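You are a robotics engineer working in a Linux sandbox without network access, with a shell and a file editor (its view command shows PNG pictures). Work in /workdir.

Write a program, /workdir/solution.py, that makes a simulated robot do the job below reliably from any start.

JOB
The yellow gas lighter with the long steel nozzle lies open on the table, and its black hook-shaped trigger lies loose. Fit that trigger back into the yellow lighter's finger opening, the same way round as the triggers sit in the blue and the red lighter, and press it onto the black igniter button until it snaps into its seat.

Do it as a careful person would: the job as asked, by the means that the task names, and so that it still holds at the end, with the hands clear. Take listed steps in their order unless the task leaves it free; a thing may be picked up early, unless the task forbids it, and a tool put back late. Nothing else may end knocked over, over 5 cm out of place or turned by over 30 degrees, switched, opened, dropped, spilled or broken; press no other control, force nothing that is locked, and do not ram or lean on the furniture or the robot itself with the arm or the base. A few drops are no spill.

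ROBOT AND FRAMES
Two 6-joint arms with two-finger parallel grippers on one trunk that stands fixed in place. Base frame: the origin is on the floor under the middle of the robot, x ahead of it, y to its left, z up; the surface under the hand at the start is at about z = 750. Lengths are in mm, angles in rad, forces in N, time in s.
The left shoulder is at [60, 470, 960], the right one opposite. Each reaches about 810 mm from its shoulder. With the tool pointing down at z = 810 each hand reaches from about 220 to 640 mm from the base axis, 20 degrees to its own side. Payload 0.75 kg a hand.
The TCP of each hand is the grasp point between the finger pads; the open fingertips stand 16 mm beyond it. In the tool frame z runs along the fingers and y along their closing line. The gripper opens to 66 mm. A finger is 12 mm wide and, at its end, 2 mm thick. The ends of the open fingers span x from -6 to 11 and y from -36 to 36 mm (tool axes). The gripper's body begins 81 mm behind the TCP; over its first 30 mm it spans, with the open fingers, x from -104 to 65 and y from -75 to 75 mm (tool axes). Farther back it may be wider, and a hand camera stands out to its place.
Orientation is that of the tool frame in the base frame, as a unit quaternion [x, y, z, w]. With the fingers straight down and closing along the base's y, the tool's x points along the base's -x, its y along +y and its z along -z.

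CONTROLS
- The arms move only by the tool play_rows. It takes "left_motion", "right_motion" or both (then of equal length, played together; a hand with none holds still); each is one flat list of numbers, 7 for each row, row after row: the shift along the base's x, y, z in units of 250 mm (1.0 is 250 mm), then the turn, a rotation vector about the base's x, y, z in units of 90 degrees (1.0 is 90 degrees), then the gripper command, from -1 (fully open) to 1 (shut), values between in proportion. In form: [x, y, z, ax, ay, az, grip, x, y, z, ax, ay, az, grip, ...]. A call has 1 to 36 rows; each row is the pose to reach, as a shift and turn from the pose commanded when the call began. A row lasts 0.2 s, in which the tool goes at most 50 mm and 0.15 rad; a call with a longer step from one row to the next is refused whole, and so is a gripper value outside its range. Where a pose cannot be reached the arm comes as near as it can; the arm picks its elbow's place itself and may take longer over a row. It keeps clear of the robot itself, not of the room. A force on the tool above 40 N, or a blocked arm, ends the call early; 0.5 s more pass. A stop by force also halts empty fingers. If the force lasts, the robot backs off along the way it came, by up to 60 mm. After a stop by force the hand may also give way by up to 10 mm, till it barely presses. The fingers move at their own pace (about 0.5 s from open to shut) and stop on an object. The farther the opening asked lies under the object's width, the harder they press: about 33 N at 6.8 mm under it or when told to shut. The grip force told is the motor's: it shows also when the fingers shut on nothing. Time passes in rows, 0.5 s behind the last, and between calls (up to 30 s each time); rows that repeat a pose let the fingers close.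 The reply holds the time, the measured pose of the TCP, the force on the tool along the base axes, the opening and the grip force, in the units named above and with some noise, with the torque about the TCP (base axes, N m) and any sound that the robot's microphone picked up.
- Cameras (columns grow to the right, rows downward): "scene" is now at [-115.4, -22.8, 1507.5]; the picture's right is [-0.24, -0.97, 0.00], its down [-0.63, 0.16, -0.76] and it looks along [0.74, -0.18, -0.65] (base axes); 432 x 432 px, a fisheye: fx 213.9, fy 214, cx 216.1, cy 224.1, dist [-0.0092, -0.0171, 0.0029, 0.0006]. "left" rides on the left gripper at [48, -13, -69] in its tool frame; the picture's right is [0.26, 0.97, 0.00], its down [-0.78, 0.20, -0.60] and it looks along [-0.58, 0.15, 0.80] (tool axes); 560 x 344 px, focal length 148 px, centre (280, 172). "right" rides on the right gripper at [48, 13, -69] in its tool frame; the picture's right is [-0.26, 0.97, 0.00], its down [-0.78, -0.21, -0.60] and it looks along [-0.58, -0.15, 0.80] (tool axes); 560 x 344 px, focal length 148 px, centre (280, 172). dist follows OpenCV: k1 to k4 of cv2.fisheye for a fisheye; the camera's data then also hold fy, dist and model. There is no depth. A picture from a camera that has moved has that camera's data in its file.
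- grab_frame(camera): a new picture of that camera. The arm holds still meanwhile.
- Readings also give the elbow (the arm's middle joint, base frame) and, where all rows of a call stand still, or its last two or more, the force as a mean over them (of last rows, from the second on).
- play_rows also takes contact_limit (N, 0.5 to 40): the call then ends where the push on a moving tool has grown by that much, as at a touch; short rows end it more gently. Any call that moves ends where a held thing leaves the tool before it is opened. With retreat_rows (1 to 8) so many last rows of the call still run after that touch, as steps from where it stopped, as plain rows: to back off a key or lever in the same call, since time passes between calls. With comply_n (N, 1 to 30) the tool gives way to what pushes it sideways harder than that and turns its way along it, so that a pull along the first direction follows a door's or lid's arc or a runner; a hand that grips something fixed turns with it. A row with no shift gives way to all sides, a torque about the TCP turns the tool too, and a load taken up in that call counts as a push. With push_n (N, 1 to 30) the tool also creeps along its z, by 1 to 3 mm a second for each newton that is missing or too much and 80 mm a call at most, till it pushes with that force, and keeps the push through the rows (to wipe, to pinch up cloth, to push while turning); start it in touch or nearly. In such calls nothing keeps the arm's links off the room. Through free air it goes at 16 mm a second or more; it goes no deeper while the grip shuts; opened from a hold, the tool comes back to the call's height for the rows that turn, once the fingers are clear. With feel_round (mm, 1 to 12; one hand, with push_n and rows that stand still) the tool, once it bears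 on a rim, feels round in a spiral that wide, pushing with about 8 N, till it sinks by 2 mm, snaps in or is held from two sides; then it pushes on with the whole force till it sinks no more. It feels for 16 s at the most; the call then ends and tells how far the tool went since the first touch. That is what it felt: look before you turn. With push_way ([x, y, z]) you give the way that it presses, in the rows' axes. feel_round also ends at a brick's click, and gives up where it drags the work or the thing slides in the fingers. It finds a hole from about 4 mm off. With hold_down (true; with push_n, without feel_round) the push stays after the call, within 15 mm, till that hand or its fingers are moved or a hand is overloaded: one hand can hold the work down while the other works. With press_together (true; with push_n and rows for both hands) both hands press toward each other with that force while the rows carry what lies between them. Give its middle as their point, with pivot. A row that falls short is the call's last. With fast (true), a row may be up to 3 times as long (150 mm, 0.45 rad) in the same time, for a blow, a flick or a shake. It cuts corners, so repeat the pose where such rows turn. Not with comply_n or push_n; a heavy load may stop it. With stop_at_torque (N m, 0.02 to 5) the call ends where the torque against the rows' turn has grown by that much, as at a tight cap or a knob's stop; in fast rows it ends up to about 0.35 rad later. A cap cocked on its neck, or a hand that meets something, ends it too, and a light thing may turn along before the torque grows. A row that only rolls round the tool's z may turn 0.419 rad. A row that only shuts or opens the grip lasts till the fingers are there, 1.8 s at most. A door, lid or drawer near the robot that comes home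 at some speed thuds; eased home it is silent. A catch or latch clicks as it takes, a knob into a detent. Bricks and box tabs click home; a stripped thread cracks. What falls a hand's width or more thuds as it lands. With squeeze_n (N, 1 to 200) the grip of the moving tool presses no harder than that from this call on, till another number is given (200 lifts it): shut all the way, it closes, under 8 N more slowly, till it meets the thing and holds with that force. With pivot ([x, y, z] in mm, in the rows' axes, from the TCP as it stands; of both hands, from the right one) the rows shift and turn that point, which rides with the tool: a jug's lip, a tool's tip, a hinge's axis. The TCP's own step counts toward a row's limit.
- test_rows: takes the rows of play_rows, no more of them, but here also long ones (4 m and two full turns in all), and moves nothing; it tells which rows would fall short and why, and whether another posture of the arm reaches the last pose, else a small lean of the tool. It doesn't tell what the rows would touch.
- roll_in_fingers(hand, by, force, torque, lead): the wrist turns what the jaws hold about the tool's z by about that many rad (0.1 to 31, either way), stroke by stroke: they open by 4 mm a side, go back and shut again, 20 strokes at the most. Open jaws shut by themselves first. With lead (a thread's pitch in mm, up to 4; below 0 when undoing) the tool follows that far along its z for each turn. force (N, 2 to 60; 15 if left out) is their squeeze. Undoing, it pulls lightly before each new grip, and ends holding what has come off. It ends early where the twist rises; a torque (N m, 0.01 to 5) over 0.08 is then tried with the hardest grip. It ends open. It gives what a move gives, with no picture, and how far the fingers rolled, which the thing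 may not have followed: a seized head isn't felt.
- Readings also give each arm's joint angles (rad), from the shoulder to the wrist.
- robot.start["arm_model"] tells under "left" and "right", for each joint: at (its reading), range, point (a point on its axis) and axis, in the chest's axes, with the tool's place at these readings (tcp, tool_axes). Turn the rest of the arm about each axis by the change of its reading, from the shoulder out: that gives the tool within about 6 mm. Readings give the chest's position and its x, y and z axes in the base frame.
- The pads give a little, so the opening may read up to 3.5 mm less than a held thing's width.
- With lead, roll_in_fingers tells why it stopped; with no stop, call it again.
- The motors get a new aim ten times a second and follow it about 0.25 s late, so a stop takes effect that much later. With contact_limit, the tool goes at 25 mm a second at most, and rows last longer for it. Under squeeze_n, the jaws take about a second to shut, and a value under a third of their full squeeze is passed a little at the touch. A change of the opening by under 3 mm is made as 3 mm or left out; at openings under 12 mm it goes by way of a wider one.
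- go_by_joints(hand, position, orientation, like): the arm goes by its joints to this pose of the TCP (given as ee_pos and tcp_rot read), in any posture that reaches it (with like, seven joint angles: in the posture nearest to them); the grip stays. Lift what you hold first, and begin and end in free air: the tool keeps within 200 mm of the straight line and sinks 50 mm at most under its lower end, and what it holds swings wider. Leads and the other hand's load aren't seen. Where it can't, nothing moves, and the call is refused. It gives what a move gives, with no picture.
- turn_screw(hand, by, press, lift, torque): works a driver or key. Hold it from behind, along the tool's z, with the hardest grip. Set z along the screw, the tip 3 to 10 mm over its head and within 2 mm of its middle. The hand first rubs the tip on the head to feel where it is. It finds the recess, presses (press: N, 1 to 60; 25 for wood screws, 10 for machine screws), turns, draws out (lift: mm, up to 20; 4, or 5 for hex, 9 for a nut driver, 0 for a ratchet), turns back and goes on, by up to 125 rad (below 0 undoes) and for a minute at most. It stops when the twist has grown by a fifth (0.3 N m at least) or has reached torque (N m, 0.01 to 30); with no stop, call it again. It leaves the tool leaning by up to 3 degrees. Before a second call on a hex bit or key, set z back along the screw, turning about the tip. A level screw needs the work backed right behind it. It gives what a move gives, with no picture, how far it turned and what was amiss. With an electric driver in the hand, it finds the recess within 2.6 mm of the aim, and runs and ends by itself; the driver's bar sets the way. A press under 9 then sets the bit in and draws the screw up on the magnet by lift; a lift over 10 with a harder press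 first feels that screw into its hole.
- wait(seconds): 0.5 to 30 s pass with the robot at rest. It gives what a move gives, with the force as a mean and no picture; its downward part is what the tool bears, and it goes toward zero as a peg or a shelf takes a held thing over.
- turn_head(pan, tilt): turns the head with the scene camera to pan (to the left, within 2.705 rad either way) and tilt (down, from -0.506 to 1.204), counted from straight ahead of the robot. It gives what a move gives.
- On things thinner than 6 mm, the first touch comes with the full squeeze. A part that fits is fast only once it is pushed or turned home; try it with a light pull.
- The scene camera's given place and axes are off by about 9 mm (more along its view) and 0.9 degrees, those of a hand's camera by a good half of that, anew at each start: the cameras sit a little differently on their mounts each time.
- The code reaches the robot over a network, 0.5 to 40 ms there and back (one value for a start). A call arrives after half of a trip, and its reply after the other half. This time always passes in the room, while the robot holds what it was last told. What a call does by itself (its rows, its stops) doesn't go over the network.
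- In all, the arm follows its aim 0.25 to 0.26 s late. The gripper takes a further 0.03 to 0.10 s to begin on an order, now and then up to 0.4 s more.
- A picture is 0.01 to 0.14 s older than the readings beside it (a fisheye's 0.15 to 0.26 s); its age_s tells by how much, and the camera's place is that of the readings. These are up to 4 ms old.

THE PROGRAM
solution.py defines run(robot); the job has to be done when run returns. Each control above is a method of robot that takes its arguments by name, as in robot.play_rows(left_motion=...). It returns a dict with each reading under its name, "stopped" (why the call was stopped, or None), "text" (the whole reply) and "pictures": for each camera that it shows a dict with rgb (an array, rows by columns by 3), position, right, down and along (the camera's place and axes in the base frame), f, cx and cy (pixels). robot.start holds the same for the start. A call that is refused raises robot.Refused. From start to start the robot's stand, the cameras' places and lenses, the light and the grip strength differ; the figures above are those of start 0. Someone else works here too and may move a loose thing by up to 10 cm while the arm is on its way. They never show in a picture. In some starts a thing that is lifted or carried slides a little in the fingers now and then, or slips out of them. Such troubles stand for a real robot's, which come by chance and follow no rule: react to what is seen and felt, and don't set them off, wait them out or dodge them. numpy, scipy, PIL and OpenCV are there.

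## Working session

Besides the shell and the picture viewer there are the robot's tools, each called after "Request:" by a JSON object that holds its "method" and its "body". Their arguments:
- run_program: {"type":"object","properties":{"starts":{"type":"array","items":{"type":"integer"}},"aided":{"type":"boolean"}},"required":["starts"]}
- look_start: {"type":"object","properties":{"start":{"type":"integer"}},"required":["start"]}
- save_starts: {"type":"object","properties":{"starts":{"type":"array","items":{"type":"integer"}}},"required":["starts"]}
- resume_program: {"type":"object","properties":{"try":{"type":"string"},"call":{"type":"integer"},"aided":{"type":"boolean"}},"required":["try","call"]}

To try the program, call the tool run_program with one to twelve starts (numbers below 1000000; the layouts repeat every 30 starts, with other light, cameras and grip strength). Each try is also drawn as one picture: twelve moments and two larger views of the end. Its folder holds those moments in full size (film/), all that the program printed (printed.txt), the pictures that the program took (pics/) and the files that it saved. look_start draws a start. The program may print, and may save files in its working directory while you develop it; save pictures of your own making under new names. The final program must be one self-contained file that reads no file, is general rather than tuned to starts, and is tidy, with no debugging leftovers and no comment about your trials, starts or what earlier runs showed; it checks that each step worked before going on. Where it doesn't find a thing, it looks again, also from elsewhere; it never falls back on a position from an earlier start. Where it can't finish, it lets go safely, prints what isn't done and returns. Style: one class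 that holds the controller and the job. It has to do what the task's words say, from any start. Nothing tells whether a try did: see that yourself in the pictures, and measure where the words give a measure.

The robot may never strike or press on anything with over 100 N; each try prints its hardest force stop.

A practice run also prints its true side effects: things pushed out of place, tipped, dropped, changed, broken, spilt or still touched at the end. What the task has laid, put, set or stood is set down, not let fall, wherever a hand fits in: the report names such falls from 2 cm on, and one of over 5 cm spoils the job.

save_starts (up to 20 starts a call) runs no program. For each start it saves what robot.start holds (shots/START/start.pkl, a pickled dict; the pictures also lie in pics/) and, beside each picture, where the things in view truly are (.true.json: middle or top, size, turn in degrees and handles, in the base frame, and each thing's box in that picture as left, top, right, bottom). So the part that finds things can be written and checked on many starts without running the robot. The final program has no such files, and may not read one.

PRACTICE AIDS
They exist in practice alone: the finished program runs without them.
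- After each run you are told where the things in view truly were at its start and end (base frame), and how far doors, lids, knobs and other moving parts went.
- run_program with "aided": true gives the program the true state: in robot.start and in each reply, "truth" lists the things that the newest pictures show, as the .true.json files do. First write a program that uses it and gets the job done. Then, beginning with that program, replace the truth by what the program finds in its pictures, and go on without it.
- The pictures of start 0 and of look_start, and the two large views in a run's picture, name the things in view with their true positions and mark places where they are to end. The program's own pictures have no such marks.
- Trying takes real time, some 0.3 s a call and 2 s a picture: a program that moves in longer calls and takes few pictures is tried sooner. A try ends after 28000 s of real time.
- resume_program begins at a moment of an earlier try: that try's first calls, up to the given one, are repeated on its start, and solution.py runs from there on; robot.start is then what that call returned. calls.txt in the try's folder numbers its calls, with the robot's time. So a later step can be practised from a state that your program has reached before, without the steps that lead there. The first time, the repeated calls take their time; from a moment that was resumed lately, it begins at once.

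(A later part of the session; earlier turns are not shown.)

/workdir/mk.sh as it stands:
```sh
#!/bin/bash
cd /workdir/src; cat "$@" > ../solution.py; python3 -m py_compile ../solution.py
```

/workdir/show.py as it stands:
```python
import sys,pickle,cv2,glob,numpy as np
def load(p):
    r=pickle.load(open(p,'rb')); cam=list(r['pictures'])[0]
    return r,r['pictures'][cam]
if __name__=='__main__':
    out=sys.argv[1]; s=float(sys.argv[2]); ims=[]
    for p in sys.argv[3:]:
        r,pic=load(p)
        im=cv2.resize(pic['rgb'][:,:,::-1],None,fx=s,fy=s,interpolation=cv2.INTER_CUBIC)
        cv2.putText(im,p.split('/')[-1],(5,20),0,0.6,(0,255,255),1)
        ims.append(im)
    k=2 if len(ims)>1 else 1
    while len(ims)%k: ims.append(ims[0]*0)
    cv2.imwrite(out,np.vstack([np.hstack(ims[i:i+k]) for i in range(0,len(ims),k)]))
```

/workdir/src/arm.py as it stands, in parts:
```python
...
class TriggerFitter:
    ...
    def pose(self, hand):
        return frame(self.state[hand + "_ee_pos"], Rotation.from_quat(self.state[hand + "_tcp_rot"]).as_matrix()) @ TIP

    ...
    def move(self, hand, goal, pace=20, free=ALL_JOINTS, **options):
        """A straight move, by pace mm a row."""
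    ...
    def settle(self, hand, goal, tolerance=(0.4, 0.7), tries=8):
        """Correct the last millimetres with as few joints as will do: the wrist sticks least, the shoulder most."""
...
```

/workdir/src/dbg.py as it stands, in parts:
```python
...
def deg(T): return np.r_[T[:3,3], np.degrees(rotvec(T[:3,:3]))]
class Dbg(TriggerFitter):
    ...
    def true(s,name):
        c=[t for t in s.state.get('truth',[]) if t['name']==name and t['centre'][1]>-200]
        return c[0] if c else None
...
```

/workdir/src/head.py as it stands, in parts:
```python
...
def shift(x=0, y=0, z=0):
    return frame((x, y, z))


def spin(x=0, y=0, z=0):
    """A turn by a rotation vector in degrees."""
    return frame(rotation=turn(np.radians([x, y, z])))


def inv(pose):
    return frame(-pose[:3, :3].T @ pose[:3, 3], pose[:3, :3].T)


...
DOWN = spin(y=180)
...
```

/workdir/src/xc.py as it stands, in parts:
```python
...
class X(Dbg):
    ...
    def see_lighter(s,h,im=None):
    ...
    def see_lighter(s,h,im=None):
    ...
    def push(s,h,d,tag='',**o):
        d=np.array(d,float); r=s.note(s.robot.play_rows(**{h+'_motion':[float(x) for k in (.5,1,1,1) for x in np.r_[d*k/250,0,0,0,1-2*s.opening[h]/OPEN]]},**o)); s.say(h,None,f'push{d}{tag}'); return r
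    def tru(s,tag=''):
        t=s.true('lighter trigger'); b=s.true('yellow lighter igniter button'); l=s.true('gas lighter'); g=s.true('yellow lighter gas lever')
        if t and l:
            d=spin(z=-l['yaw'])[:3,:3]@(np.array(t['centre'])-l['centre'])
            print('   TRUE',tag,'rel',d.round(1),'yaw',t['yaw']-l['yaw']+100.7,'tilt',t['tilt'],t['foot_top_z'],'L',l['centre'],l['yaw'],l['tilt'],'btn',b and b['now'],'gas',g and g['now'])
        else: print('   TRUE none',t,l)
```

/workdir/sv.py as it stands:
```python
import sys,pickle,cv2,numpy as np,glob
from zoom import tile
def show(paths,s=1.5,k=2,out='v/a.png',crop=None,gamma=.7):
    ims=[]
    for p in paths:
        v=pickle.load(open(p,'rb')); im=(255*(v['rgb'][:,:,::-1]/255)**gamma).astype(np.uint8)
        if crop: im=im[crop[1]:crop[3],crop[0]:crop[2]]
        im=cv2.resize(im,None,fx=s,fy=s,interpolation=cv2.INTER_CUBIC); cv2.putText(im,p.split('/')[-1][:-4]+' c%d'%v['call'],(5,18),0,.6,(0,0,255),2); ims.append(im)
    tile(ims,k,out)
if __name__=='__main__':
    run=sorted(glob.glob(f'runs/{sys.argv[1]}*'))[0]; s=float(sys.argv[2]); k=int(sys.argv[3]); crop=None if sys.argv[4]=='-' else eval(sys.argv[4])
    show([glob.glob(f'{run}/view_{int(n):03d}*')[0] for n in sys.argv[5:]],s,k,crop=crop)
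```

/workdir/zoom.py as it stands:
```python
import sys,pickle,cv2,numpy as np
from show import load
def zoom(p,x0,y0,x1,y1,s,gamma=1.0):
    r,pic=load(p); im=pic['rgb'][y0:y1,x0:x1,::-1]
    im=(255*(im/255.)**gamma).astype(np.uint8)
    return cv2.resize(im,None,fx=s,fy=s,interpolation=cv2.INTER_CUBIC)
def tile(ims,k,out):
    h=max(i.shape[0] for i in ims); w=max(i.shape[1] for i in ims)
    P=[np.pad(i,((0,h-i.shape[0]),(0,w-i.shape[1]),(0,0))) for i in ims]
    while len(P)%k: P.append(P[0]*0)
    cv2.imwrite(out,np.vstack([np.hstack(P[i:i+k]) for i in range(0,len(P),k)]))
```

View /workdir/v/b.png

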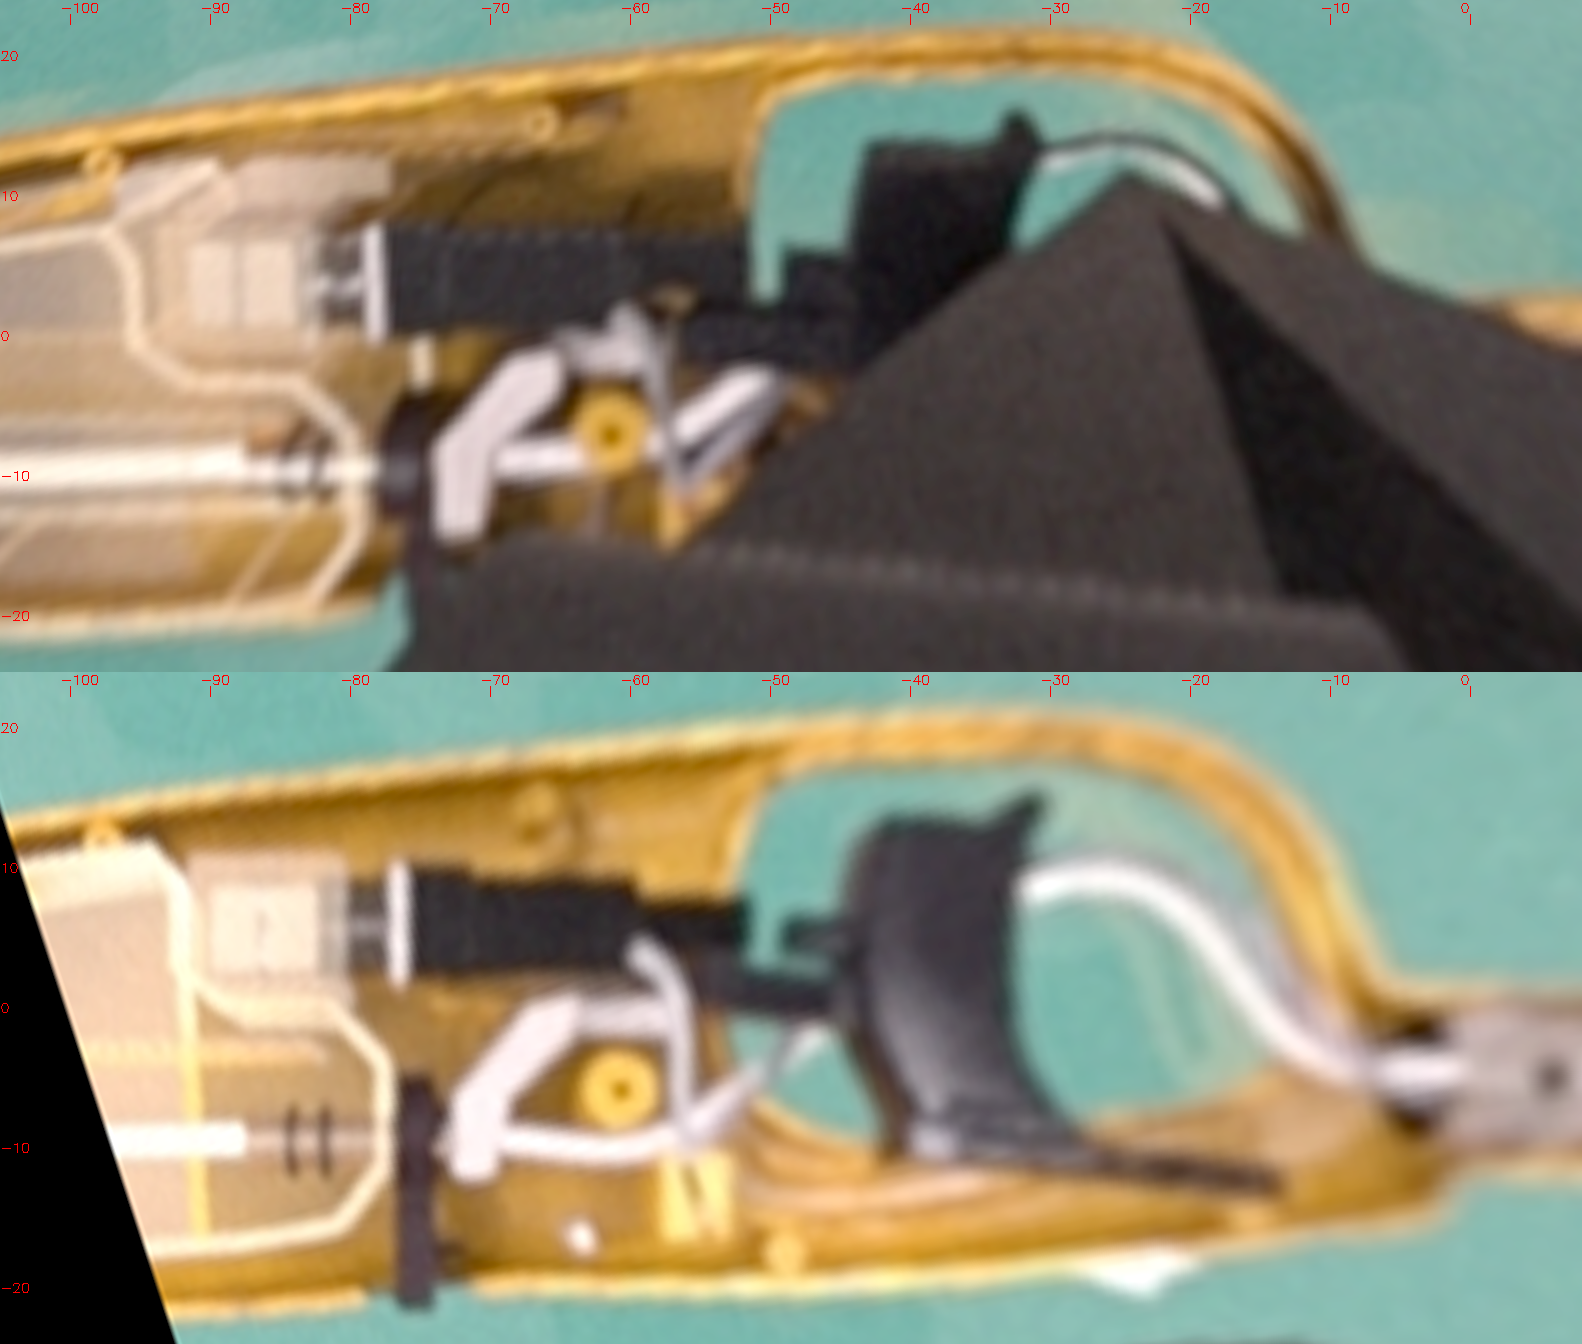

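View /workdir/v/a.png

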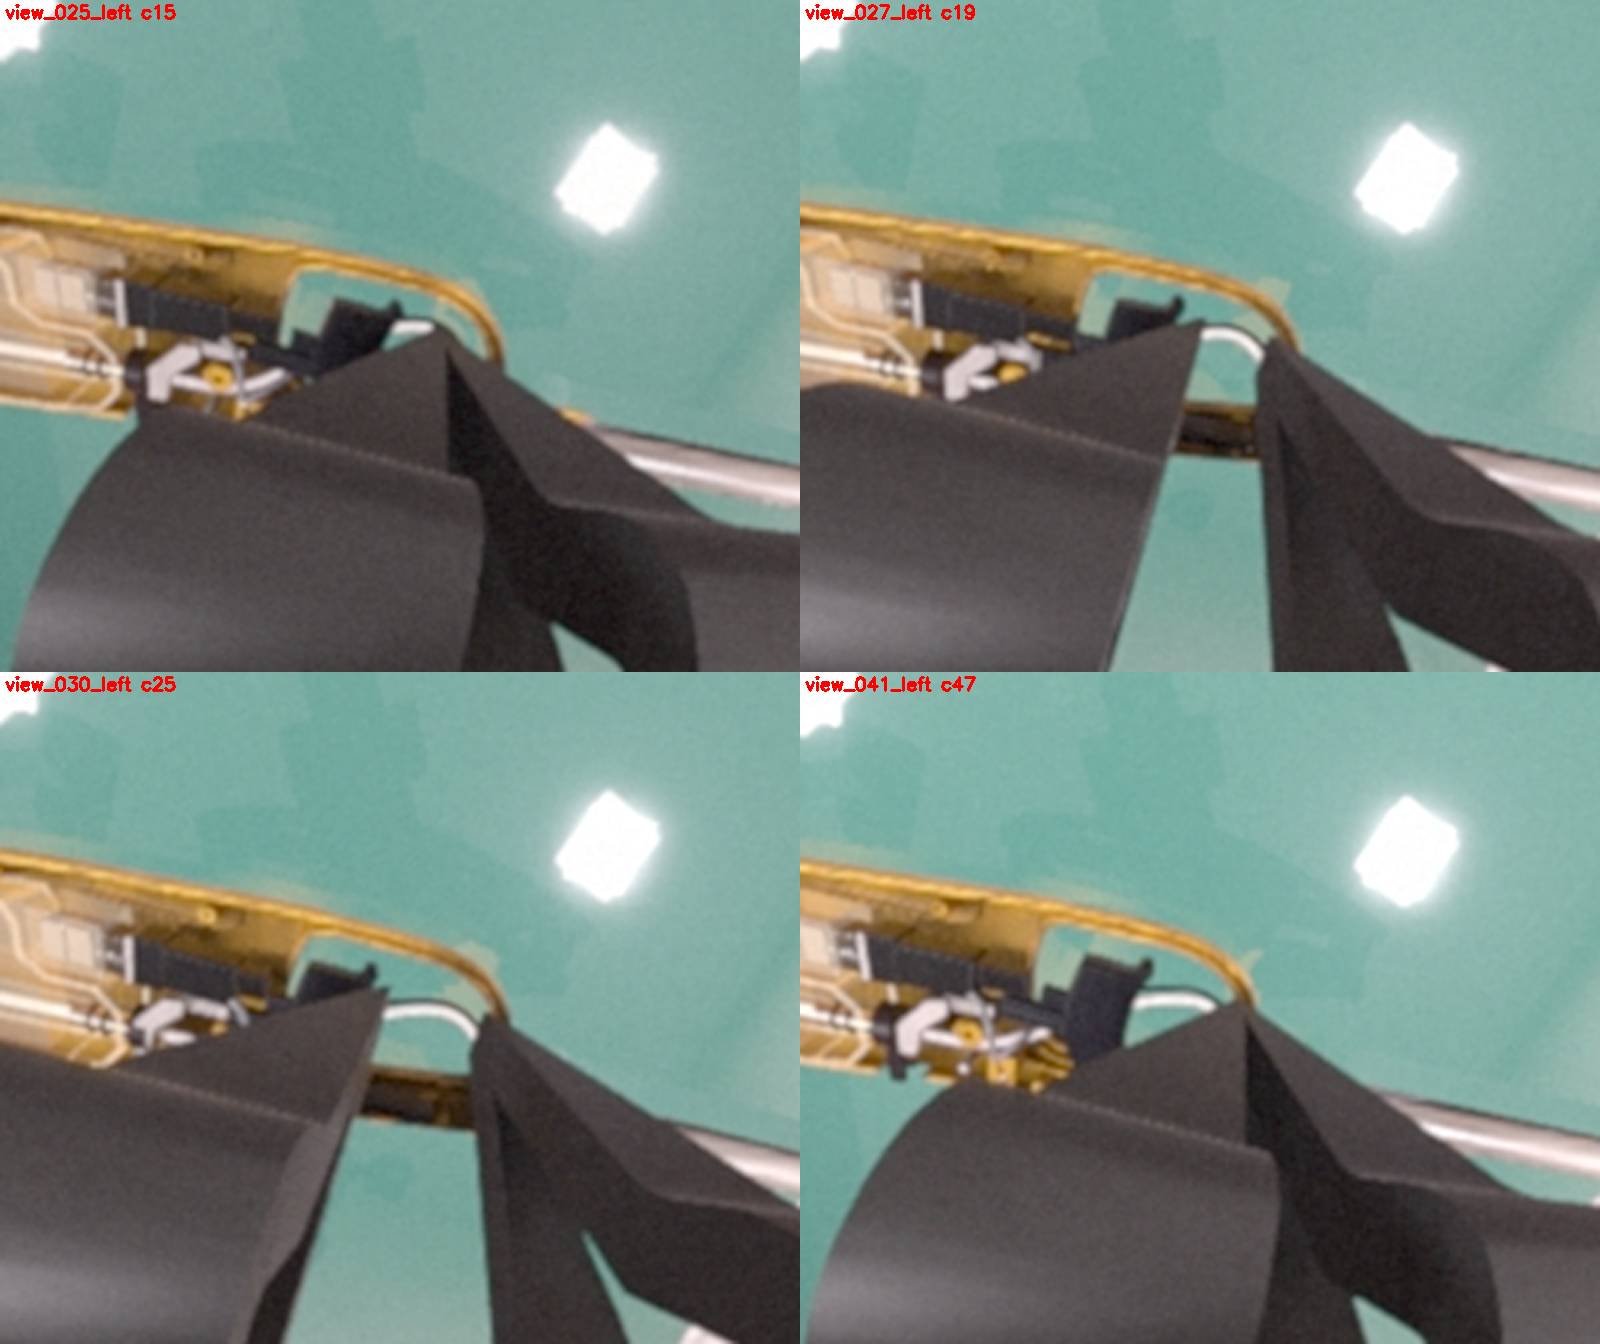

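```bash
cd /workdir; python3 - <<'E'
import json,glob
for s in (0,1,2,3):
    seen=set()
    for f in sorted(glob.glob(f'shots/{s}/pics/*.true.json')):
        d=json.load(open(f))
        for t in (d if isinstance(d,list) else d.get('things',d)):
            k=(t['name'],tuple(t['centre']))
            if k in seen: continue
            seen.add(k)
            if s==0 or 'trigger' in t['name'] or t['name']=='gas lighter': print(s,{a:b for a,b in t.items() if a!='box'})
E
ls runs/00*/; cat ov.py t5.py
```

```text
0 {'name': 'yellow lighter igniter button', 'centre': [277.0, 111.0, 759.0], 'moves': 'slides', 'axis': [-1.0, 0.0, 0.0], 'now': -0.0, 'shut_open': [0.0, 4.0]}
0 {'name': 'lighter trigger', 'centre': [385.0, 13.0, 754.0], 'size': [28.0, 45.0, 8.0], 'yaw': -90.0, 'tilt': 0, 'foot_top_z': [750.0, 758.0]}
0 {'name': 'ignition wire', 'centre': [305.0, 108.0, 761.0], 'corners': [[334.0, 99.0, 761.0], [315.0, 116.0, 760.0], [276.0, 95.0, 761.0], [276.0, 95.0, 761.0]], 'top_z': 762.0}
0 {'name': 'gas lighter', 'centre': [331.0, 105.0, 757.0], 'size': [270.0, 44.0, 15.0], 'yaw': 0.0, 'tilt': 0, 'foot_top_z': [750.0, 765.0]}
0 {'name': 'gas hose', 'centre': [298.0, 105.0, 756.0], 'corners': [[334.0, 101.0, 759.0], [334.0, 101.0, 759.0], [259.0, 96.0, 759.0], [259.0, 96.0, 759.0]], 'top_z': 760.0}
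0 {'name': 'yellow lighter gas lever', 'centre': [266.0, 101.0, 761.0], 'moves': 'slides', 'axis': [-1.0, 0.0, 0.0], 'now': -0.0, 'shut_open': [0.0, 4.0]}
0 {'name': 'tape roll', 'centre': [572.0, 345.0, 763.0], 'size': [90.0, 90.0, 24.0], 'yaw': -70.0, 'tilt': 1, 'foot_top_z': [750.0, 775.0]}
0 {'name': 'lighter cover', 'centre': [548.0, 184.0, 755.0], 'size': [157.0, 44.0, 9.0], 'yaw': 58.0, 'tilt': 180, 'foot_top_z': [751.0, 760.0]}
0 {'name': 'small screwdriver', 'centre': [575.0, -7.0, 758.0], 'size': [134.0, 15.0, 18.0], 'yaw': 51.0, 'tilt': 30, 'foot_top_z': [747.0, 770.0]}
0 {'name': 'tweezers', 'centre': [505.0, 476.0, 754.0], 'size': [128.0, 7.0, 9.0], 'yaw': -8.0, 'tilt': 0, 'foot_top_z': [750.0, 759.0]}
0 {'name': 'lighter cover', 'centre': [525.0, -243.0, 764.0], 'size': [157.0, 44.0, 9.0], 'yaw': 3.0, 'tilt': 0, 'foot_top_z': [759.0, 768.0]}
0 {'name': 'lighter trigger', 'centre': [548.0, -239.0, 759.0], 'size': [28.0, 44.0, 8.0], 'yaw': -90.0, 'tilt': 0, 'foot_top_z': [755.0, 763.0]}
0 {'name': 'gas lighter', 'centre': [581.0, -240.0, 757.0], 'size': [270.0, 44.0, 15.0], 'yaw': 3.0, 'tilt': 0, 'foot_top_z': [750.0, 765.0]}
0 {'name': 'pliers', 'centre': [498.0, 562.0, 758.0], 'size': [173.0, 40.0, 16.0], 'yaw': -22.0, 'tilt': 1, 'foot_top_z': [748.0, 767.0], 'handles': [[464.0, 585.0, 757.0]]}
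0 {'name': 'tape tile', 'centre': [635.0, 425.0, 751.0], 'size': [60.0, 40.0, 3.0], 'yaw': -82.0, 'tilt': 0, 'foot_top_z': [750.0, 753.0]}
0 {'name': 'lighter collar', 'centre': [640.0, -16.0, 759.0], 'size': [32.0, 19.0, 16.0], 'yaw': -174.0, 'tilt': 180, 'foot_top_z': [751.0, 767.0]}
1 {'name': 'lighter trigger', 'centre': [435.0, -87.0, 754.0], 'size': [28.0, 45.0, 8.0], 'yaw': -90.0, 'tilt': 0, 'foot_top_z': [750.0, 758.0]}
1 {'name': 'gas lighter', 'centre': [381.0, 5.0, 757.0], 'size': [270.0, 44.0, 15.0], 'yaw': 0.0, 'tilt': 0, 'foot_top_z': [750.0, 765.0]}
1 {'name': 'lighter trigger', 'centre': [598.0, -339.0, 759.0], 'size': [28.0, 44.0, 8.0], 'yaw': -90.0, 'tilt': 0, 'foot_top_z': [755.0, 763.0]}
1 {'name': 'gas lighter', 'centre': [631.0, -340.0, 757.0], 'size': [270.0, 44.0, 15.0], 'yaw': 3.0, 'tilt': 0, 'foot_top_z': [750.0, 765.0]}
1 {'name': 'gas lighter', 'centre': [641.0, -420.0, 757.0], 'size': [270.0, 44.0, 15.0], 'yaw': -4.0, 'tilt': 0, 'foot_top_z': [750.0, 765.0]}
2 {'name': 'lighter trigger', 'centre': [435.0, 13.0, 754.0], 'size': [28.0, 45.0, 8.0], 'yaw': -90.0, 'tilt': 0, 'foot_top_z': [750.0, 758.0]}
2 {'name': 'gas lighter', 'centre': [381.0, 105.0, 757.0], 'size': [270.0, 44.0, 15.0], 'yaw': 0.0, 'tilt': 0, 'foot_top_z': [750.0, 765.0]}
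2 {'name': 'lighter trigger', 'centre': [598.0, -239.0, 759.0], 'size': [28.0, 44.0, 8.0], 'yaw': -90.0, 'tilt': 0, 'foot_top_z': [755.0, 763.0]}
2 {'name': 'gas lighter', 'centre': [631.0, -240.0, 757.0], 'size': [270.0, 44.0, 15.0], 'yaw': 3.0, 'tilt': 0, 'foot_top_z': [750.0, 765.0]}
3 {'name': 'lighter trigger', 'centre': [435.0, -37.0, 754.0], 'size': [28.0, 45.0, 8.0], 'yaw': -90.0, 'tilt': 0, 'foot_top_z': [750.0, 758.0]}
3 {'name': 'gas lighter', 'centre': [381.0, 55.0, 757.0], 'size': [270.0, 44.0, 15.0], 'yaw': 0.0, 'tilt': 0, 'foot_top_z': [750.0, 765.0]}
3 {'name': 'gas lighter', 'centre': [631.0, -290.0, 757.0], 'size': [270.0, 44.0, 15.0], 'yaw': 3.0, 'tilt': 0, 'foot_top_z': [750.0, 765.0]}
runs/002_start1/:
pics

runs/004_start6/:
calls.txt
film
film.png
pics
printed.txt
shot_01_left_L1.pkl
shot_02_left_L2.pkl
shot_03_left_L2b.pkl
shot_04_left_L3.pkl
shot_05_left_L3b.pkl
shot_06_left_L4.pkl
shot_07_left_L5.pkl
shot_08_right_T1.pkl
shot_09_right_T2.pkl
shot_10_right_T3.pkl
shot_11_right_L6.pkl
shot_12_right_B1.pkl
solution.py

runs/005_start20/:
calls.txt
film
film.png
log.pkl
pics
printed.txt
shot_001_left_G.pkl
shot_002_left_G.pkl
shot_003_left_G.pkl
shot_004_left_G.pkl
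shot_005_left_G.pkl
shot_006_left_G.pkl
shot_007_right_G.pkl
shot_008_right_G.pkl
shot_009_right_G.pkl
shot_010_right_G.pkl
shot_011_right_G.pkl
shot_012_right_G.pkl
shot_013_left_L.pkl
shot_014_left_L.pkl
shot_015_left_L.pkl
shot_016_left_L.pkl
shot_017_left_L.pkl
shot_018_left_L.pkl
shot_019_left_L.pkl
shot_020_left_L.pkl
shot_021_left_L.pkl
shot_022_left_L.pkl
shot_023_left_L.pkl
shot_024_left_L.pkl
shot_025_left_L.pkl
shot_026_left_L.pkl
shot_027_left_L.pkl
shot_028_left_L.pkl
shot_029_left_L.pkl
shot_030_left_L.pkl
shot_031_left_L.pkl
shot_032_left_L.pkl
shot_033_left_L.pkl
shot_034_left_L.pkl
shot_035_left_L.pkl
shot_036_left_L.pkl
shot_037_left_L.pkl
shot_038_left_L.pkl
shot_039_left_L.pkl
shot_040_left_L.pkl
shot_041_left_L.pkl
shot_042_left_L.pkl
shot_043_left_L.pkl
shot_044_left_L.pkl
shot_045_left_L.pkl
shot_046_left_L.pkl
shot_047_right_T.pkl
shot_048_right_T.pkl
shot_049_right_T.pkl
shot_050_right_T.pkl
shot_051_right_T.pkl
shot_052_right_T.pkl
shot_053_right_T.pkl
shot_054_right_T.pkl
shot_055_right_T.pkl
shot_056_right_T.pkl
shot_057_right_T.pkl
shot_058_right_T.pkl
shot_059_right_T.pkl
shot_060_right_T.pkl
shot_061_right_T.pkl
shot_062_right_T.pkl
shot_063_right_T.pkl
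shot_064_right_T.pkl
shot_065_right_T.pkl
shot_066_right_T.pkl
shot_067_right_T.pkl
shot_068_right_T.pkl
shot_069_right_T.pkl
shot_070_right_T.pkl
shot_071_right_T.pkl
shot_072_right_T.pkl
shot_073_right_T.pkl
shot_074_right_T.pkl
shot_075_right_T.pkl
shot_076_right_T.pkl
shot_077_right_L.pkl
shot_078_right_L.pkl
shot_079_right_L.pkl
shot_080_right_L.pkl
shot_081_right_L.pkl
shot_082_right_L.pkl
shot_083_right_L.pkl
shot_084_right_L.pkl
shot_085_right_L.pkl
shot_086_right_L.pkl
shot_087_right_L.pkl
shot_088_right_L.pkl
shot_089_right_B.pkl
shot_090_right_B.pkl
shot_091_right_B.pkl
shot_092_right_B.pkl
shot_093_right_B.pkl
shot_094_right_B.pkl
shot_095_right_B.pkl
shot_096_right_B.pkl
shot_097_right_B.pkl
solution.py

runs/006_start20/:
calls.txt
film
film.png
log.pkl
pics
printed.txt
solution.py

runs/006_start5/:
calls.txt
film
film.png
log.pkl
pics
printed.txt
solution.py

runs/007_start0/:
calls.txt
film
film.png
pics
printed.txt
solution.py
view_001_right.pkl
view_002_right.pkl
view_003_left.pkl
view_004_left.pkl
view_005_left.pkl

runs/008_start0/:
calls.txt
film
film.png
pics
printed.txt
solution.py
state_held.pkl
state_hover.pkl
view_001_left.pkl
view_002_left.pkl
view_003_left.pkl
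view_004_left.pkl
view_005_left.pkl
view_006_left.pkl
view_007_left.pkl
view_008_left.pkl
view_009_left.pkl
view_010_left.pkl
view_011_right.pkl
view_012_right.pkl
view_013_right.pkl
view_014_right.pkl
view_015_right.pkl
view_016_left.pkl

runs/009_start0/:
calls.txt
film
film.png
pics
printed.txt
solution.py
state_down.pkl
state_hover.pkl
view_001_left.pkl
view_002_left.pkl
view_003_left.pkl
view_004_left.pkl
view_005_left.pkl
view_006_left.pkl
view_007_left.pkl
view_008_left.pkl
view_009_left.pkl
view_010_left.pkl
view_011_left.pkl
view_012_left.pkl
view_013_left.pkl
view_014_left.pkl
view_015_left.pkl
view_016_left.pkl
view_017_left.pkl
view_018_left.pkl
view_019_left.pkl
import pickle,glob,sys
from solution import *
from zoom import tile
def overlay(v,model,T,hid,box=None,px=500,gamma=.6):
    im=channels(v['rgb']); eye=v['pose']@v['mount']; P=inv(eye)@T
    i,u,n=outline(model,P,hid); r,s=find_edges(im,u,n,model['colour'][i],2); good=(s>4)&(np.abs(r)<.7)
    c=(u.min(0)+u.max(0))/2; sc=.8*px/np.ptp(u,axis=0).max()
    M=np.array([[sc,0,px/2-sc*c[0]],[0,sc,px/2-sc*c[1]]]); o=cv2.warpAffine((255*(v['rgb'][:,:,::-1]/255)**gamma).astype(np.uint8),M,(px,px),flags=cv2.INTER_CUBIC)
    for q,g in zip(u,good): cv2.circle(o,tuple(int(round(a)) for a in M@np.r_[q,1]),1 if g else 2,(0,255,255) if g else (0,0,255),-1)
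    return o
def ld(run,n):
    v=pickle.load(open(glob.glob(f'runs/{run}*/view_{n:03d}*')[0],'rb')); return v,channels(v['rgb']),finger_mask(v['mount'],v['width']),v['pose']@v['mount']
if __name__=='__main__':
    ims=[]
    for n,T in ((4,(387.5,19.1,751.2,10.7)),(5,(387.8,18.8,752,10.4)),(7,(388,18.6,752.4,10.7)),(8,(388,19.2,752.9,9.9))):
        v,im,hid,eye=ld('009',n)
        P,sh,cn=fit(im,hid,TRIGGER,inv(eye)@shift(*T[:3])@spin(2,-1,T[3]),(6,6,6,2,2,8),(3,2,2,1.5,1.5)); ims.append(overlay(v,TRIGGER,eye@P,hid,px=600))
    tile(ims,2,'v/a.png')
from ov import *
ims=[]
for run,n in (('014',17),('014',18),('015',20),('015',23),('015',31),('017',19)):
    v,im,hid,eye=ld(run,n)
    L=find_lighter(im,hid,eye) if (run,n) not in (('015',23),('015',31),('017',19)) else None
    if L is None:
        g={23:shift(336.2,104.4,749),31:shift(334.2,103.4,749),19:shift(336,101,749)@spin(z=-4)}.get(n,shift(335,104,749))@spin(2.4,-.7,0)
        P,sh,cn=fit(im,hid,LIGHTER,inv(eye)@g,(6,6,2,1,1,5),(10,7,5,4,3,2,2,1.5),pivot=LIGHTER_PIVOT); L=eye@P
    P,sh,cn=fit(im,hid,TRIGGER,inv(eye)@L@SEAT@shift(2,-1.3,0)@spin(z=-7),(2,2,2,6,6,4),(5,4,3,2,2,1.5,1.5)); T=eye@P
    print(run,n,deg(L),deg(inv(L@SEAT)@T),round(sh,2),cn)
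    ims.append(overlay(v,TRIGGER,T,hid,px=520))
tile(ims,3,'v/a.png')
```

```bash
cd /workdir; rm -f v/a.png; python3 - <<'E'
import pickle,cv2,numpy as np
from zoom import tile
ims=[]
for n in range(89,98):
    v=pickle.load(open(f'runs/005_start20/shot_{n:03d}_right_B.pkl','rb'))
    if n==89: print(v.keys())
    rgb=v['rgb'] if 'rgb' in v else v['pic']['rgb']
    ims.append((255*(rgb[:,:,::-1]/255)**.7).astype(np.uint8))
tile(ims,3,'v/a.png')
E
```

```text
dict_keys(['stopped', 'text', 'time_s', 'left_ee_pos', 'left_tcp_rot', 'left_ft_force', 'left_ft_torque', 'left_grip_width', 'left_grip_force', 'left_joint angles', 'left_elbow', 'right_ee_pos', 'right_tcp_rot', 'right_ft_force', 'right_ft_torque', 'right_grip_width', 'right_grip_force', 'right_joint angles', 'right_elbow', 'chest position', 'chest axes', 'head pan, tilt', 'truth', 'pictures', "right joints allow a turn about the tool's z of", "left joints allow a turn about the tool's z of", 'left_mean force', 'right_mean force', 'taken'])Traceback (most recent call last):
  File "<stdin>", line 7, in <module>
KeyError: 'pic'
```

View /workdir/v/a.png

```text
The path /workdir/v/a.png does not exist. Please provide a valid path.
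```

```bash
cd /workdir; rm -f v/a.png; python3 - <<'E'
import pickle,cv2,numpy as np
from zoom import tile
ims=[]
for n in range(89,98):
    v=pickle.load(open(f'runs/005_start20/shot_{n:03d}_right_B.pkl','rb'))
    rgb=v['pictures']['right']['rgb']
    ims.append((255*(rgb[:,:,::-1]/255)**.7).astype(np.uint8))
    if n==93:
        for t in v['truth']: print(t)
tile(ims,3,'v/a.png')
E
```

```text
{'name': 'yellow lighter igniter button', 'centre': [340.0, 25.0, 759.0], 'moves': 'slides', 'axis': [-0.56, 0.83, 0.0], 'now': -0.0, 'shut_open': [0.0, 4.0]}
{'name': 'lighter collar', 'centre': [647.0, -346.0, 759.0], 'size': [32.0, 19.0, 16.0], 'yaw': 5.0, 'tilt': 5, 'foot_top_z': [750.0, 768.0]}
{'name': 'lighter trigger', 'centre': [598.0, -339.0, 759.0], 'size': [28.0, 44.0, 8.0], 'yaw': -91.0, 'tilt': 0, 'foot_top_z': [755.0, 763.0]}
{'name': 'gas lighter', 'centre': [632.0, -341.0, 757.0], 'size': [270.0, 44.0, 15.0], 'yaw': 2.0, 'tilt': 0, 'foot_top_z': [750.0, 765.0]}
{'name': 'lighter cover', 'centre': [575.0, -343.0, 764.0], 'size': [157.0, 44.0, 9.0], 'yaw': 2.0, 'tilt': 0, 'foot_top_z': [759.0, 768.0]}
{'name': 'lighter trigger', 'centre': [608.0, -415.0, 759.0], 'size': [29.0, 43.0, 8.0], 'yaw': -90.0, 'tilt': 0, 'foot_top_z': [755.0, 763.0]}
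{'name': 'lighter collar', 'centre': [656.0, -428.0, 759.0], 'size': [32.0, 19.0, 16.0], 'yaw': -1.0, 'tilt': 0, 'foot_top_z': [751.0, 767.0]}
{'name': 'gas lighter', 'centre': [642.0, -420.0, 757.0], 'size': [270.0, 44.0, 15.0], 'yaw': -4.0, 'tilt': 0, 'foot_top_z': [750.0, 765.0]}
{'name': 'lighter cover', 'centre': [585.0, -416.0, 764.0], 'size': [157.0, 44.0, 9.0], 'yaw': -4.0, 'tilt': 0, 'foot_top_z': [759.0, 768.0]}
{'name': 'small screwdriver', 'centre': [625.0, -107.0, 758.0], 'size': [134.0, 15.0, 18.0], 'yaw': 51.0, 'tilt': 30, 'foot_top_z': [747.0, 770.0]}
{'name': 'lighter collar', 'centre': [690.0, -116.0, 759.0], 'size': [32.0, 19.0, 16.0], 'yaw': -174.0, 'tilt': 180, 'foot_top_z': [751.0, 767.0]}
{'name': 'butane can', 'centre': [750.0, -530.0, 828.0], 'size': [52.0, 52.0, 156.0], 'yaw': 110.0, 'tilt': 0, 'foot_top_z': [750.0, 906.0]}
{'name': 'can cap', 'centre': [750.0, -530.0, 911.0], 'size': [54.0, 54.0, 39.0], 'yaw': 110.0, 'tilt': 0, 'foot_top_z': [891.0, 930.0]}
{'name': 'tweezers', 'centre': [555.0, 376.0, 754.0], 'size': [128.0, 7.0, 9.0], 'yaw': -8.0, 'tilt': 0, 'foot_top_z': [750.0, 759.0]}
{'name': 'tweezer arm', 'centre': [550.0, 381.0, 754.0], 'moves': 'turns', 'axis': [0.0, 0.0, -1.0], 'pivot': [500.0, 386.0, 750.0], 'now': -0.0, 'shut_open': [0.0, 4.0]}
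{'name': 'tealight', 'centre': [905.0, -245.0, 761.0], 'size': [38.0, 38.0, 22.0], 'yaw': -90.0, 'tilt': 0, 'foot_top_z': [750.0, 772.0]}
```

View /workdir/v/a.png

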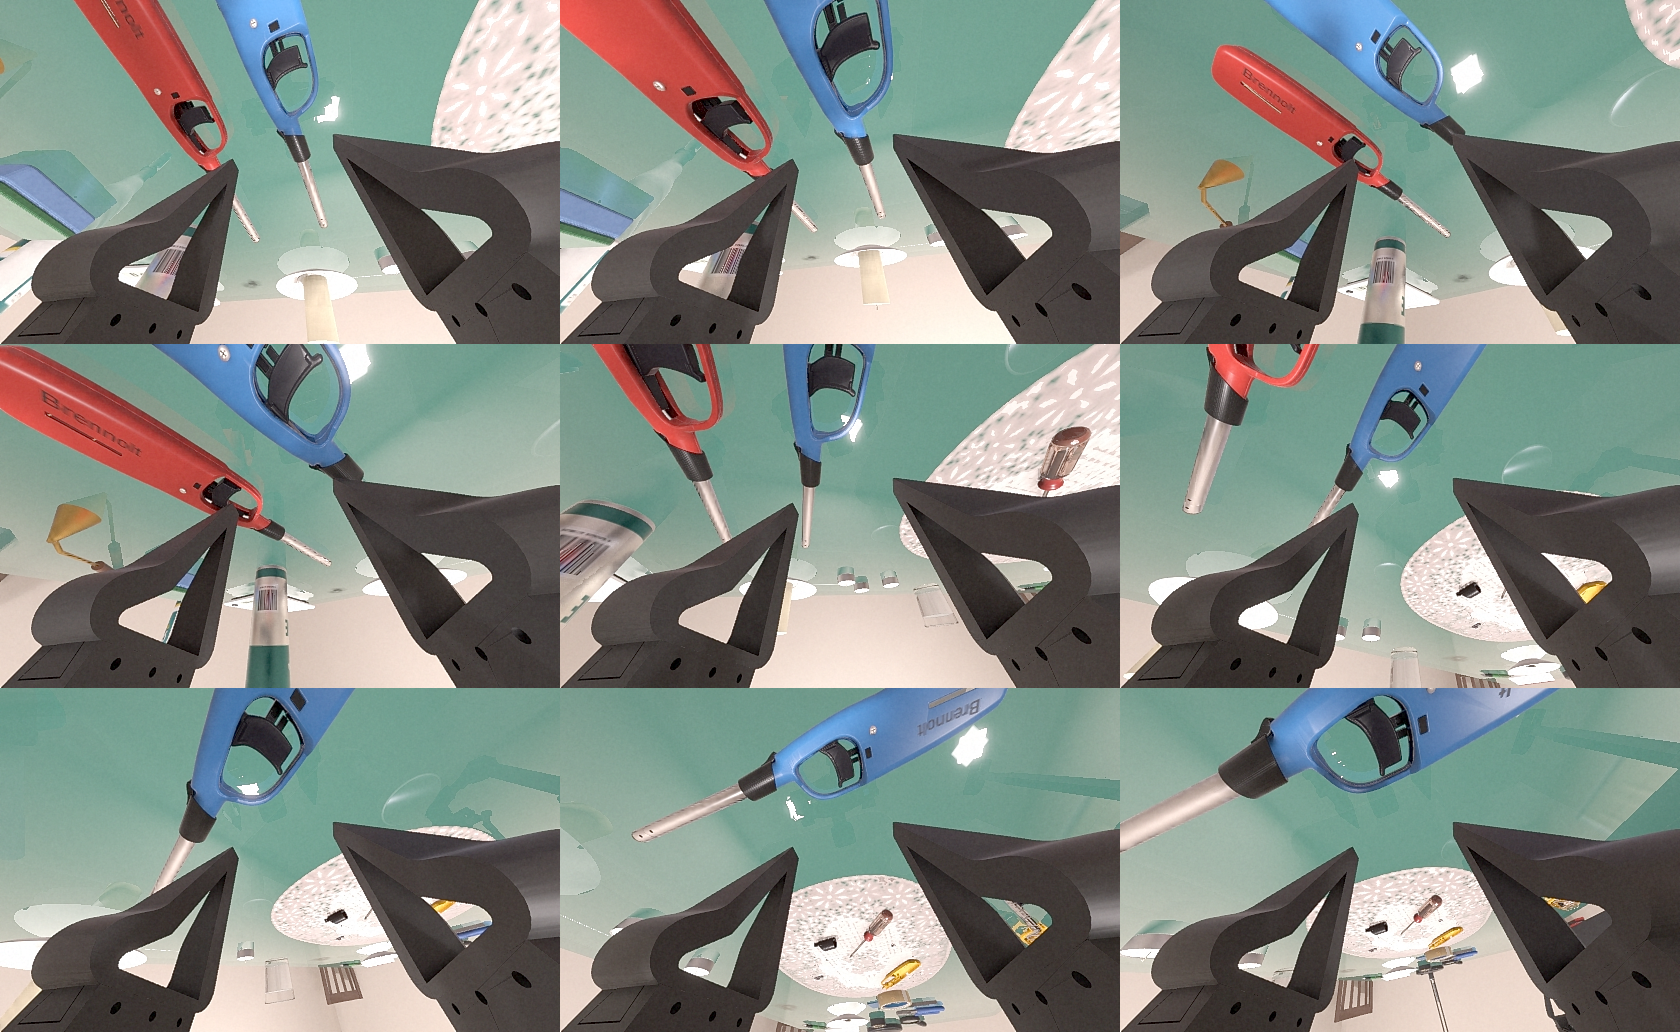

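```bash
cd /workdir; cat > src/x7.py <<'E'
def run(robot):
    c=X(robot,'/workdir/runs/015_start0/state_over.pkl'); h='left'; c.calls=0; c.verbose=False
    rel=lambda: deg(inv(c.L[h])@c.pose(h)@inv(DOWN))
    for x,y in ((-39,3),):
        P=shift(x,y,0)@spin(z=-90)@DOWN
        for up in (18,15):
            g=c.L[h]@shift(z=up)@P; ok=c.settle(h,g,(.6,1),tries=6); c.see_lighter(h); print(up,ok,rel()); c.tru()
        for k in range(8):
            r=c.push(h,[0,0,-4]); c.see_lighter(h); print(rel()[:3]); c.tru()
            if r['stopped']: break
        c.move(h,shift(z=15)@c.pose(h),5); c.see_lighter(h); c.tru('up')
E
./mk.sh head.py arm.py dbg.py xc.py x7.py
```

```text
(no output)
```

Request:
{"method": "resume_program", "body": {"try": "015_start0", "call": 98, "aided": true}}

```text
start 0: the program ran to its end; ended at 109 s after 25 calls; force stops 0; side effects: lighter trigger is still touched; lighter wire is still touched; picture: runs/022_start0/film.png
truly, at the start (base frame, mm): yellow lighter igniter button middle [277.0, 111.0, 759.0], slid to -0.0 (shut 0.0, open 4.0); lighter trigger middle [385.0, 13.0, 754.0], turned -90.0 degrees; ignition wire middle [305.0, 108.0, 761.0]; gas lighter middle [331.0, 105.0, 757.0], turned 0.0 degrees; gas hose middle [298.0, 105.0, 756.0]; yellow lighter gas lever middle [266.0, 101.0, 761.0], slid to -0.0 (shut 0.0, open 4.0); tape roll middle [572.0, 345.0, 763.0], turned -70.0 degrees; lighter cover middle [548.0, 184.0, 755.0], turned 58.0 degrees; small screwdriver middle [575.0, -7.0, 758.0], turned 51.0 degrees; tweezers middle [505.0, 476.0, 754.0], turned -8.0 degrees; lighter cover middle [525.0, -243.0, 764.0], turned 3.0 degrees; lighter trigger middle [548.0, -239.0, 759.0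], turned -90.0 degrees; gas lighter middle [581.0, -240.0, 757.0], turned 3.0 degrees; pliers middle [498.0, 562.0, 758.0], turned -22.0 degrees; tape tile middle [635.0, 425.0, 751.0], turned -82.0 degrees; lighter collar middle [640.0, -16.0, 759.0], turned -174.0 degrees
truly, at the end (base frame, mm): yellow lighter igniter button middle [280.0, 94.0, 759.0], slid to -0.0 (shut 0.0, open 4.0); gas lighter middle [334.0, 93.0, 757.0], turned 6.0 degrees; ignition wire middle [305.0, 90.0, 756.0]; gas hose middle [301.0, 87.0, 755.0]; lighter trigger middle [303.0, 78.0, 761.0], turned -137.0 degrees; yellow lighter gas lever middle [270.0, 83.0, 761.0], slid to -0.0 (shut 0.0, open 4.0); nozzle insulator middle [537.0, 45.0, 754.0], turned -62.0 degrees; lighter cover middle [548.0, 184.0, 755.0], turned 58.0 degrees; lighter cover middle [525.0, -243.0, 764.0], turned 3.0 degrees; small screwdriver middle [575.0, -7.0, 758.0], turned 51.0 degrees; lighter cover middle [535.0, -317.0, 764.0], turned -4.0 degrees; gas lighter middle [581.0, -240.0, 757.0], turned 3.0 degrees; lace mat middle [600.0, 100.0, 750.0], its own corners [[476.0, 273.0, 750.0], [476.0, -74.0, 750.0], [724.0, -74.0, 750.0], [724.0, 273.0, 750.0]], 100% lying open; lighter trigger middle [548.0, -239.0, 759.0], turned -90.0 degrees; gas lighter middle [592.0, -320.0, 757.0], turned -4.0 degrees; lighter trigger middle [558.0, -315.0, 759.0], turned -90.0 degrees
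truly, parts that move: yellow lighter igniter button slides from 0 (shut) to 4 (open) mm: -0 at the start, -0 to -0 on the way, -0 at the end; yellow lighter gas lever slides from 0 (shut) to 4 (open) mm: -0 at the start, -0 to -0 on the way, -0 at the end; yellow lighter flame lever turns from -14 (shut) to 14 (open) degrees: 0 at the start, 0 to 0 on the way, 0 at the end
 True [-39.55   3.05  14.68   0.04   1.15 -90.13]
   TRUE  rel [-31.   1.   0.] yaw -7.299999999999997 tilt 13 [750.0, 765.0] L [332.0, 99.0, 757.0] 0.0 0 btn -0.0 gas -0.0
  8 push[ 0.  0. -4.] left [297.11 106.14 762.89] err [0. 0. 0.] [0. 0. 0.] F [ 1.9 -2.5  9.7] w 0.0 lead [-0.7  5.3  2.9 -2.7 -1.   6. ]
[-39.54   2.81  14.18]
   TRUE  rel [-32.   1.   0.] yaw -6.299999999999997 tilt 15 [749.0, 766.0] L [333.0, 98.0, 757.0] 0.0 0 btn -0.0 gas -0.0
 10 push[ 0.  0. -4.] left [297.48 105.72 762.58] err [0. 0. 0.] [0. 0. 0.] F [-0.4 -0.6 14. ] w 0.0 lead [-0.7  5.3  2.9 -2.7 -1.   6. ]
[-39.5    2.76  13.88]
   TRUE  rel [-31.   0.   0.] yaw -6.299999999999997 tilt 13 [749.0, 765.0] L [333.0, 98.0, 757.0] 0.0 0 btn -0.0 gas -0.0
 12 push[ 0.  0. -4.] left [296.8  106.41 753.51] err [0. 0. 0.] [0. 0. 0.] F [-0.3  0.2  4.9] w 0.0 lead [-0.7  5.3  2.9 -2.7 -1.   6. ]
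[-30.62   2.72   4.78]
   TRUE  rel [-33.3 -10.6   3. ] yaw -43.3 tilt 19 [748.0, 772.0] L [335.0, 93.0, 757.0] 6.0 0 btn None gas None
 14 push[ 0.  0. -4.] left [297.24 105.72 751.48] err [0. 0. 0.] [0. 0. 0.] F [ 1.  -2.6  7.3] w 0.0 lead [-0.7  5.3  2.9 -2.7 -1.   6. ]
[-29.55   1.78   2.79]
   TRUE  rel [-33.4 -11.6   4. ] yaw -43.3 tilt 20 [748.0, 773.0] L [335.0, 93.0, 757.0] 6.0 0 btn None gas None
 16 push[ 0.  0. -4.] left [297.34 105.52 750.78] err [0. 0. 0.] [0. 0. 0.] F [-1.9  1.8 13.9] w 0.0 lead [-0.7  5.3  2.9 -2.7 -1.   6. ]
[-28.28   1.59   2.09]
   TRUE  rel [-33.5 -12.6   4. ] yaw -43.3 tilt 20 [748.0, 773.0] L [335.0, 93.0, 757.0] 6.0 0 btn None gas None
 18 push[ 0.  0. -4.] left [297.49 105.52 750.78] err [0. 0. 0.] [0. 0. 0.] F [-1.2  0.8 22.7] w 0.0 lead [-0.7  5.3  2.9 -2.7 -1.   6. ]
[-28.58   1.63   2.09]
   TRUE  rel [-33.5 -12.6   4. ] yaw -43.3 tilt 20 [748.0, 774.0] L [335.0, 93.0, 757.0] 6.0 0 btn None gas None
 20 push[ 0.  0. -4.] left [297.59 105.47 750.67] err [0. 0. 0.] [0. 0. 0.] F [-3.3  4.9 29.4] w 0.0 lead [-0.7  5.3  2.9 -2.7 -1.   6. ]
[-28.57   1.62   1.97]
   TRUE  rel [-33.5 -12.6   4. ] yaw -43.3 tilt 20 [748.0, 774.0] L [335.0, 93.0, 757.0] 6.0 0 btn None gas None
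 22 push[ 0.  0. -4.] left [297.59 105.37 750.67] err [0. 0. 0.] [0. 0. 0.] F [-6.8  9.2 36.4] w 0.0 lead [-0.7  5.3  2.9 -2.7 -1.   6. ]
[-28.21   1.47   1.97]
   TRUE  rel [-33.5 -12.6   4. ] yaw -43.3 tilt 20 [748.0, 774.0] L [335.0, 93.0, 757.0] 6.0 0 btn None gas None
   TRUE up rel [-32.4 -11.7   4. ] yaw -42.3 tilt 20 [748.0, 773.0] L [334.0, 93.0, 757.0] 6.0 0 btn None gas None
```

```bash
cd /workdir; head -12 runs/022_start0/printed.txt; ls runs/022_start0 | grep view; rm -f v/a.png; python3 sv.py 022 2.6 3 "(150,60,360,230)" 24 25 26 27 28 29 30 32 34
```

```text
18 True [-39.05   3.07  18.54   0.29   2.05 -90.06]
   TRUE  rel [-31.   1.   2.] yaw -7.299999999999997 tilt 6 [753.0, 766.0] L [332.0, 99.0, 757.0] 0.0 0 btn -0.0 gas -0.0
15 True [-39.55   3.05  14.68   0.04   1.15 -90.13]
   TRUE  rel [-31.   1.   0.] yaw -7.299999999999997 tilt 13 [750.0, 765.0] L [332.0, 99.0, 757.0] 0.0 0 btn -0.0 gas -0.0
  8 push[ 0.  0. -4.] left [297.11 106.14 762.89] err [0. 0. 0.] [0. 0. 0.] F [ 1.9 -2.5  9.7] w 0.0 lead [-0.7  5.3  2.9 -2.7 -1.   6. ]
[-39.54   2.81  14.18]
   TRUE  rel [-32.   1.   0.] yaw -6.299999999999997 tilt 15 [749.0, 766.0] L [333.0, 98.0, 757.0] 0.0 0 btn -0.0 gas -0.0
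 10 push[ 0.  0. -4.] left [297.48 105.72 762.58] err [0. 0. 0.] [0. 0. 0.] F [-0.4 -0.6 14. ] w 0.0 lead [-0.7  5.3  2.9 -2.7 -1.   6. ]
[-39.5    2.76  13.88]
   TRUE  rel [-31.   0.   0.] yaw -6.299999999999997 tilt 13 [749.0, 765.0] L [333.0, 98.0, 757.0] 0.0 0 btn -0.0 gas -0.0
 12 push[ 0.  0. -4.] left [296.8  106.41 753.51] err [0. 0. 0.] [0. 0. 0.] F [-0.3  0.2  4.9] w 0.0 lead [-0.7  5.3  2.9 -2.7 -1.   6. ]
[-30.62   2.72   4.78]
view_024_left.pkl
view_025_left.pkl
view_026_left.pkl
view_027_left.pkl
view_028_left.pkl
view_029_left.pkl
view_030_left.pkl
view_031_left.pkl
view_032_left.pkl
view_033_left.pkl
view_034_left.pkl
```

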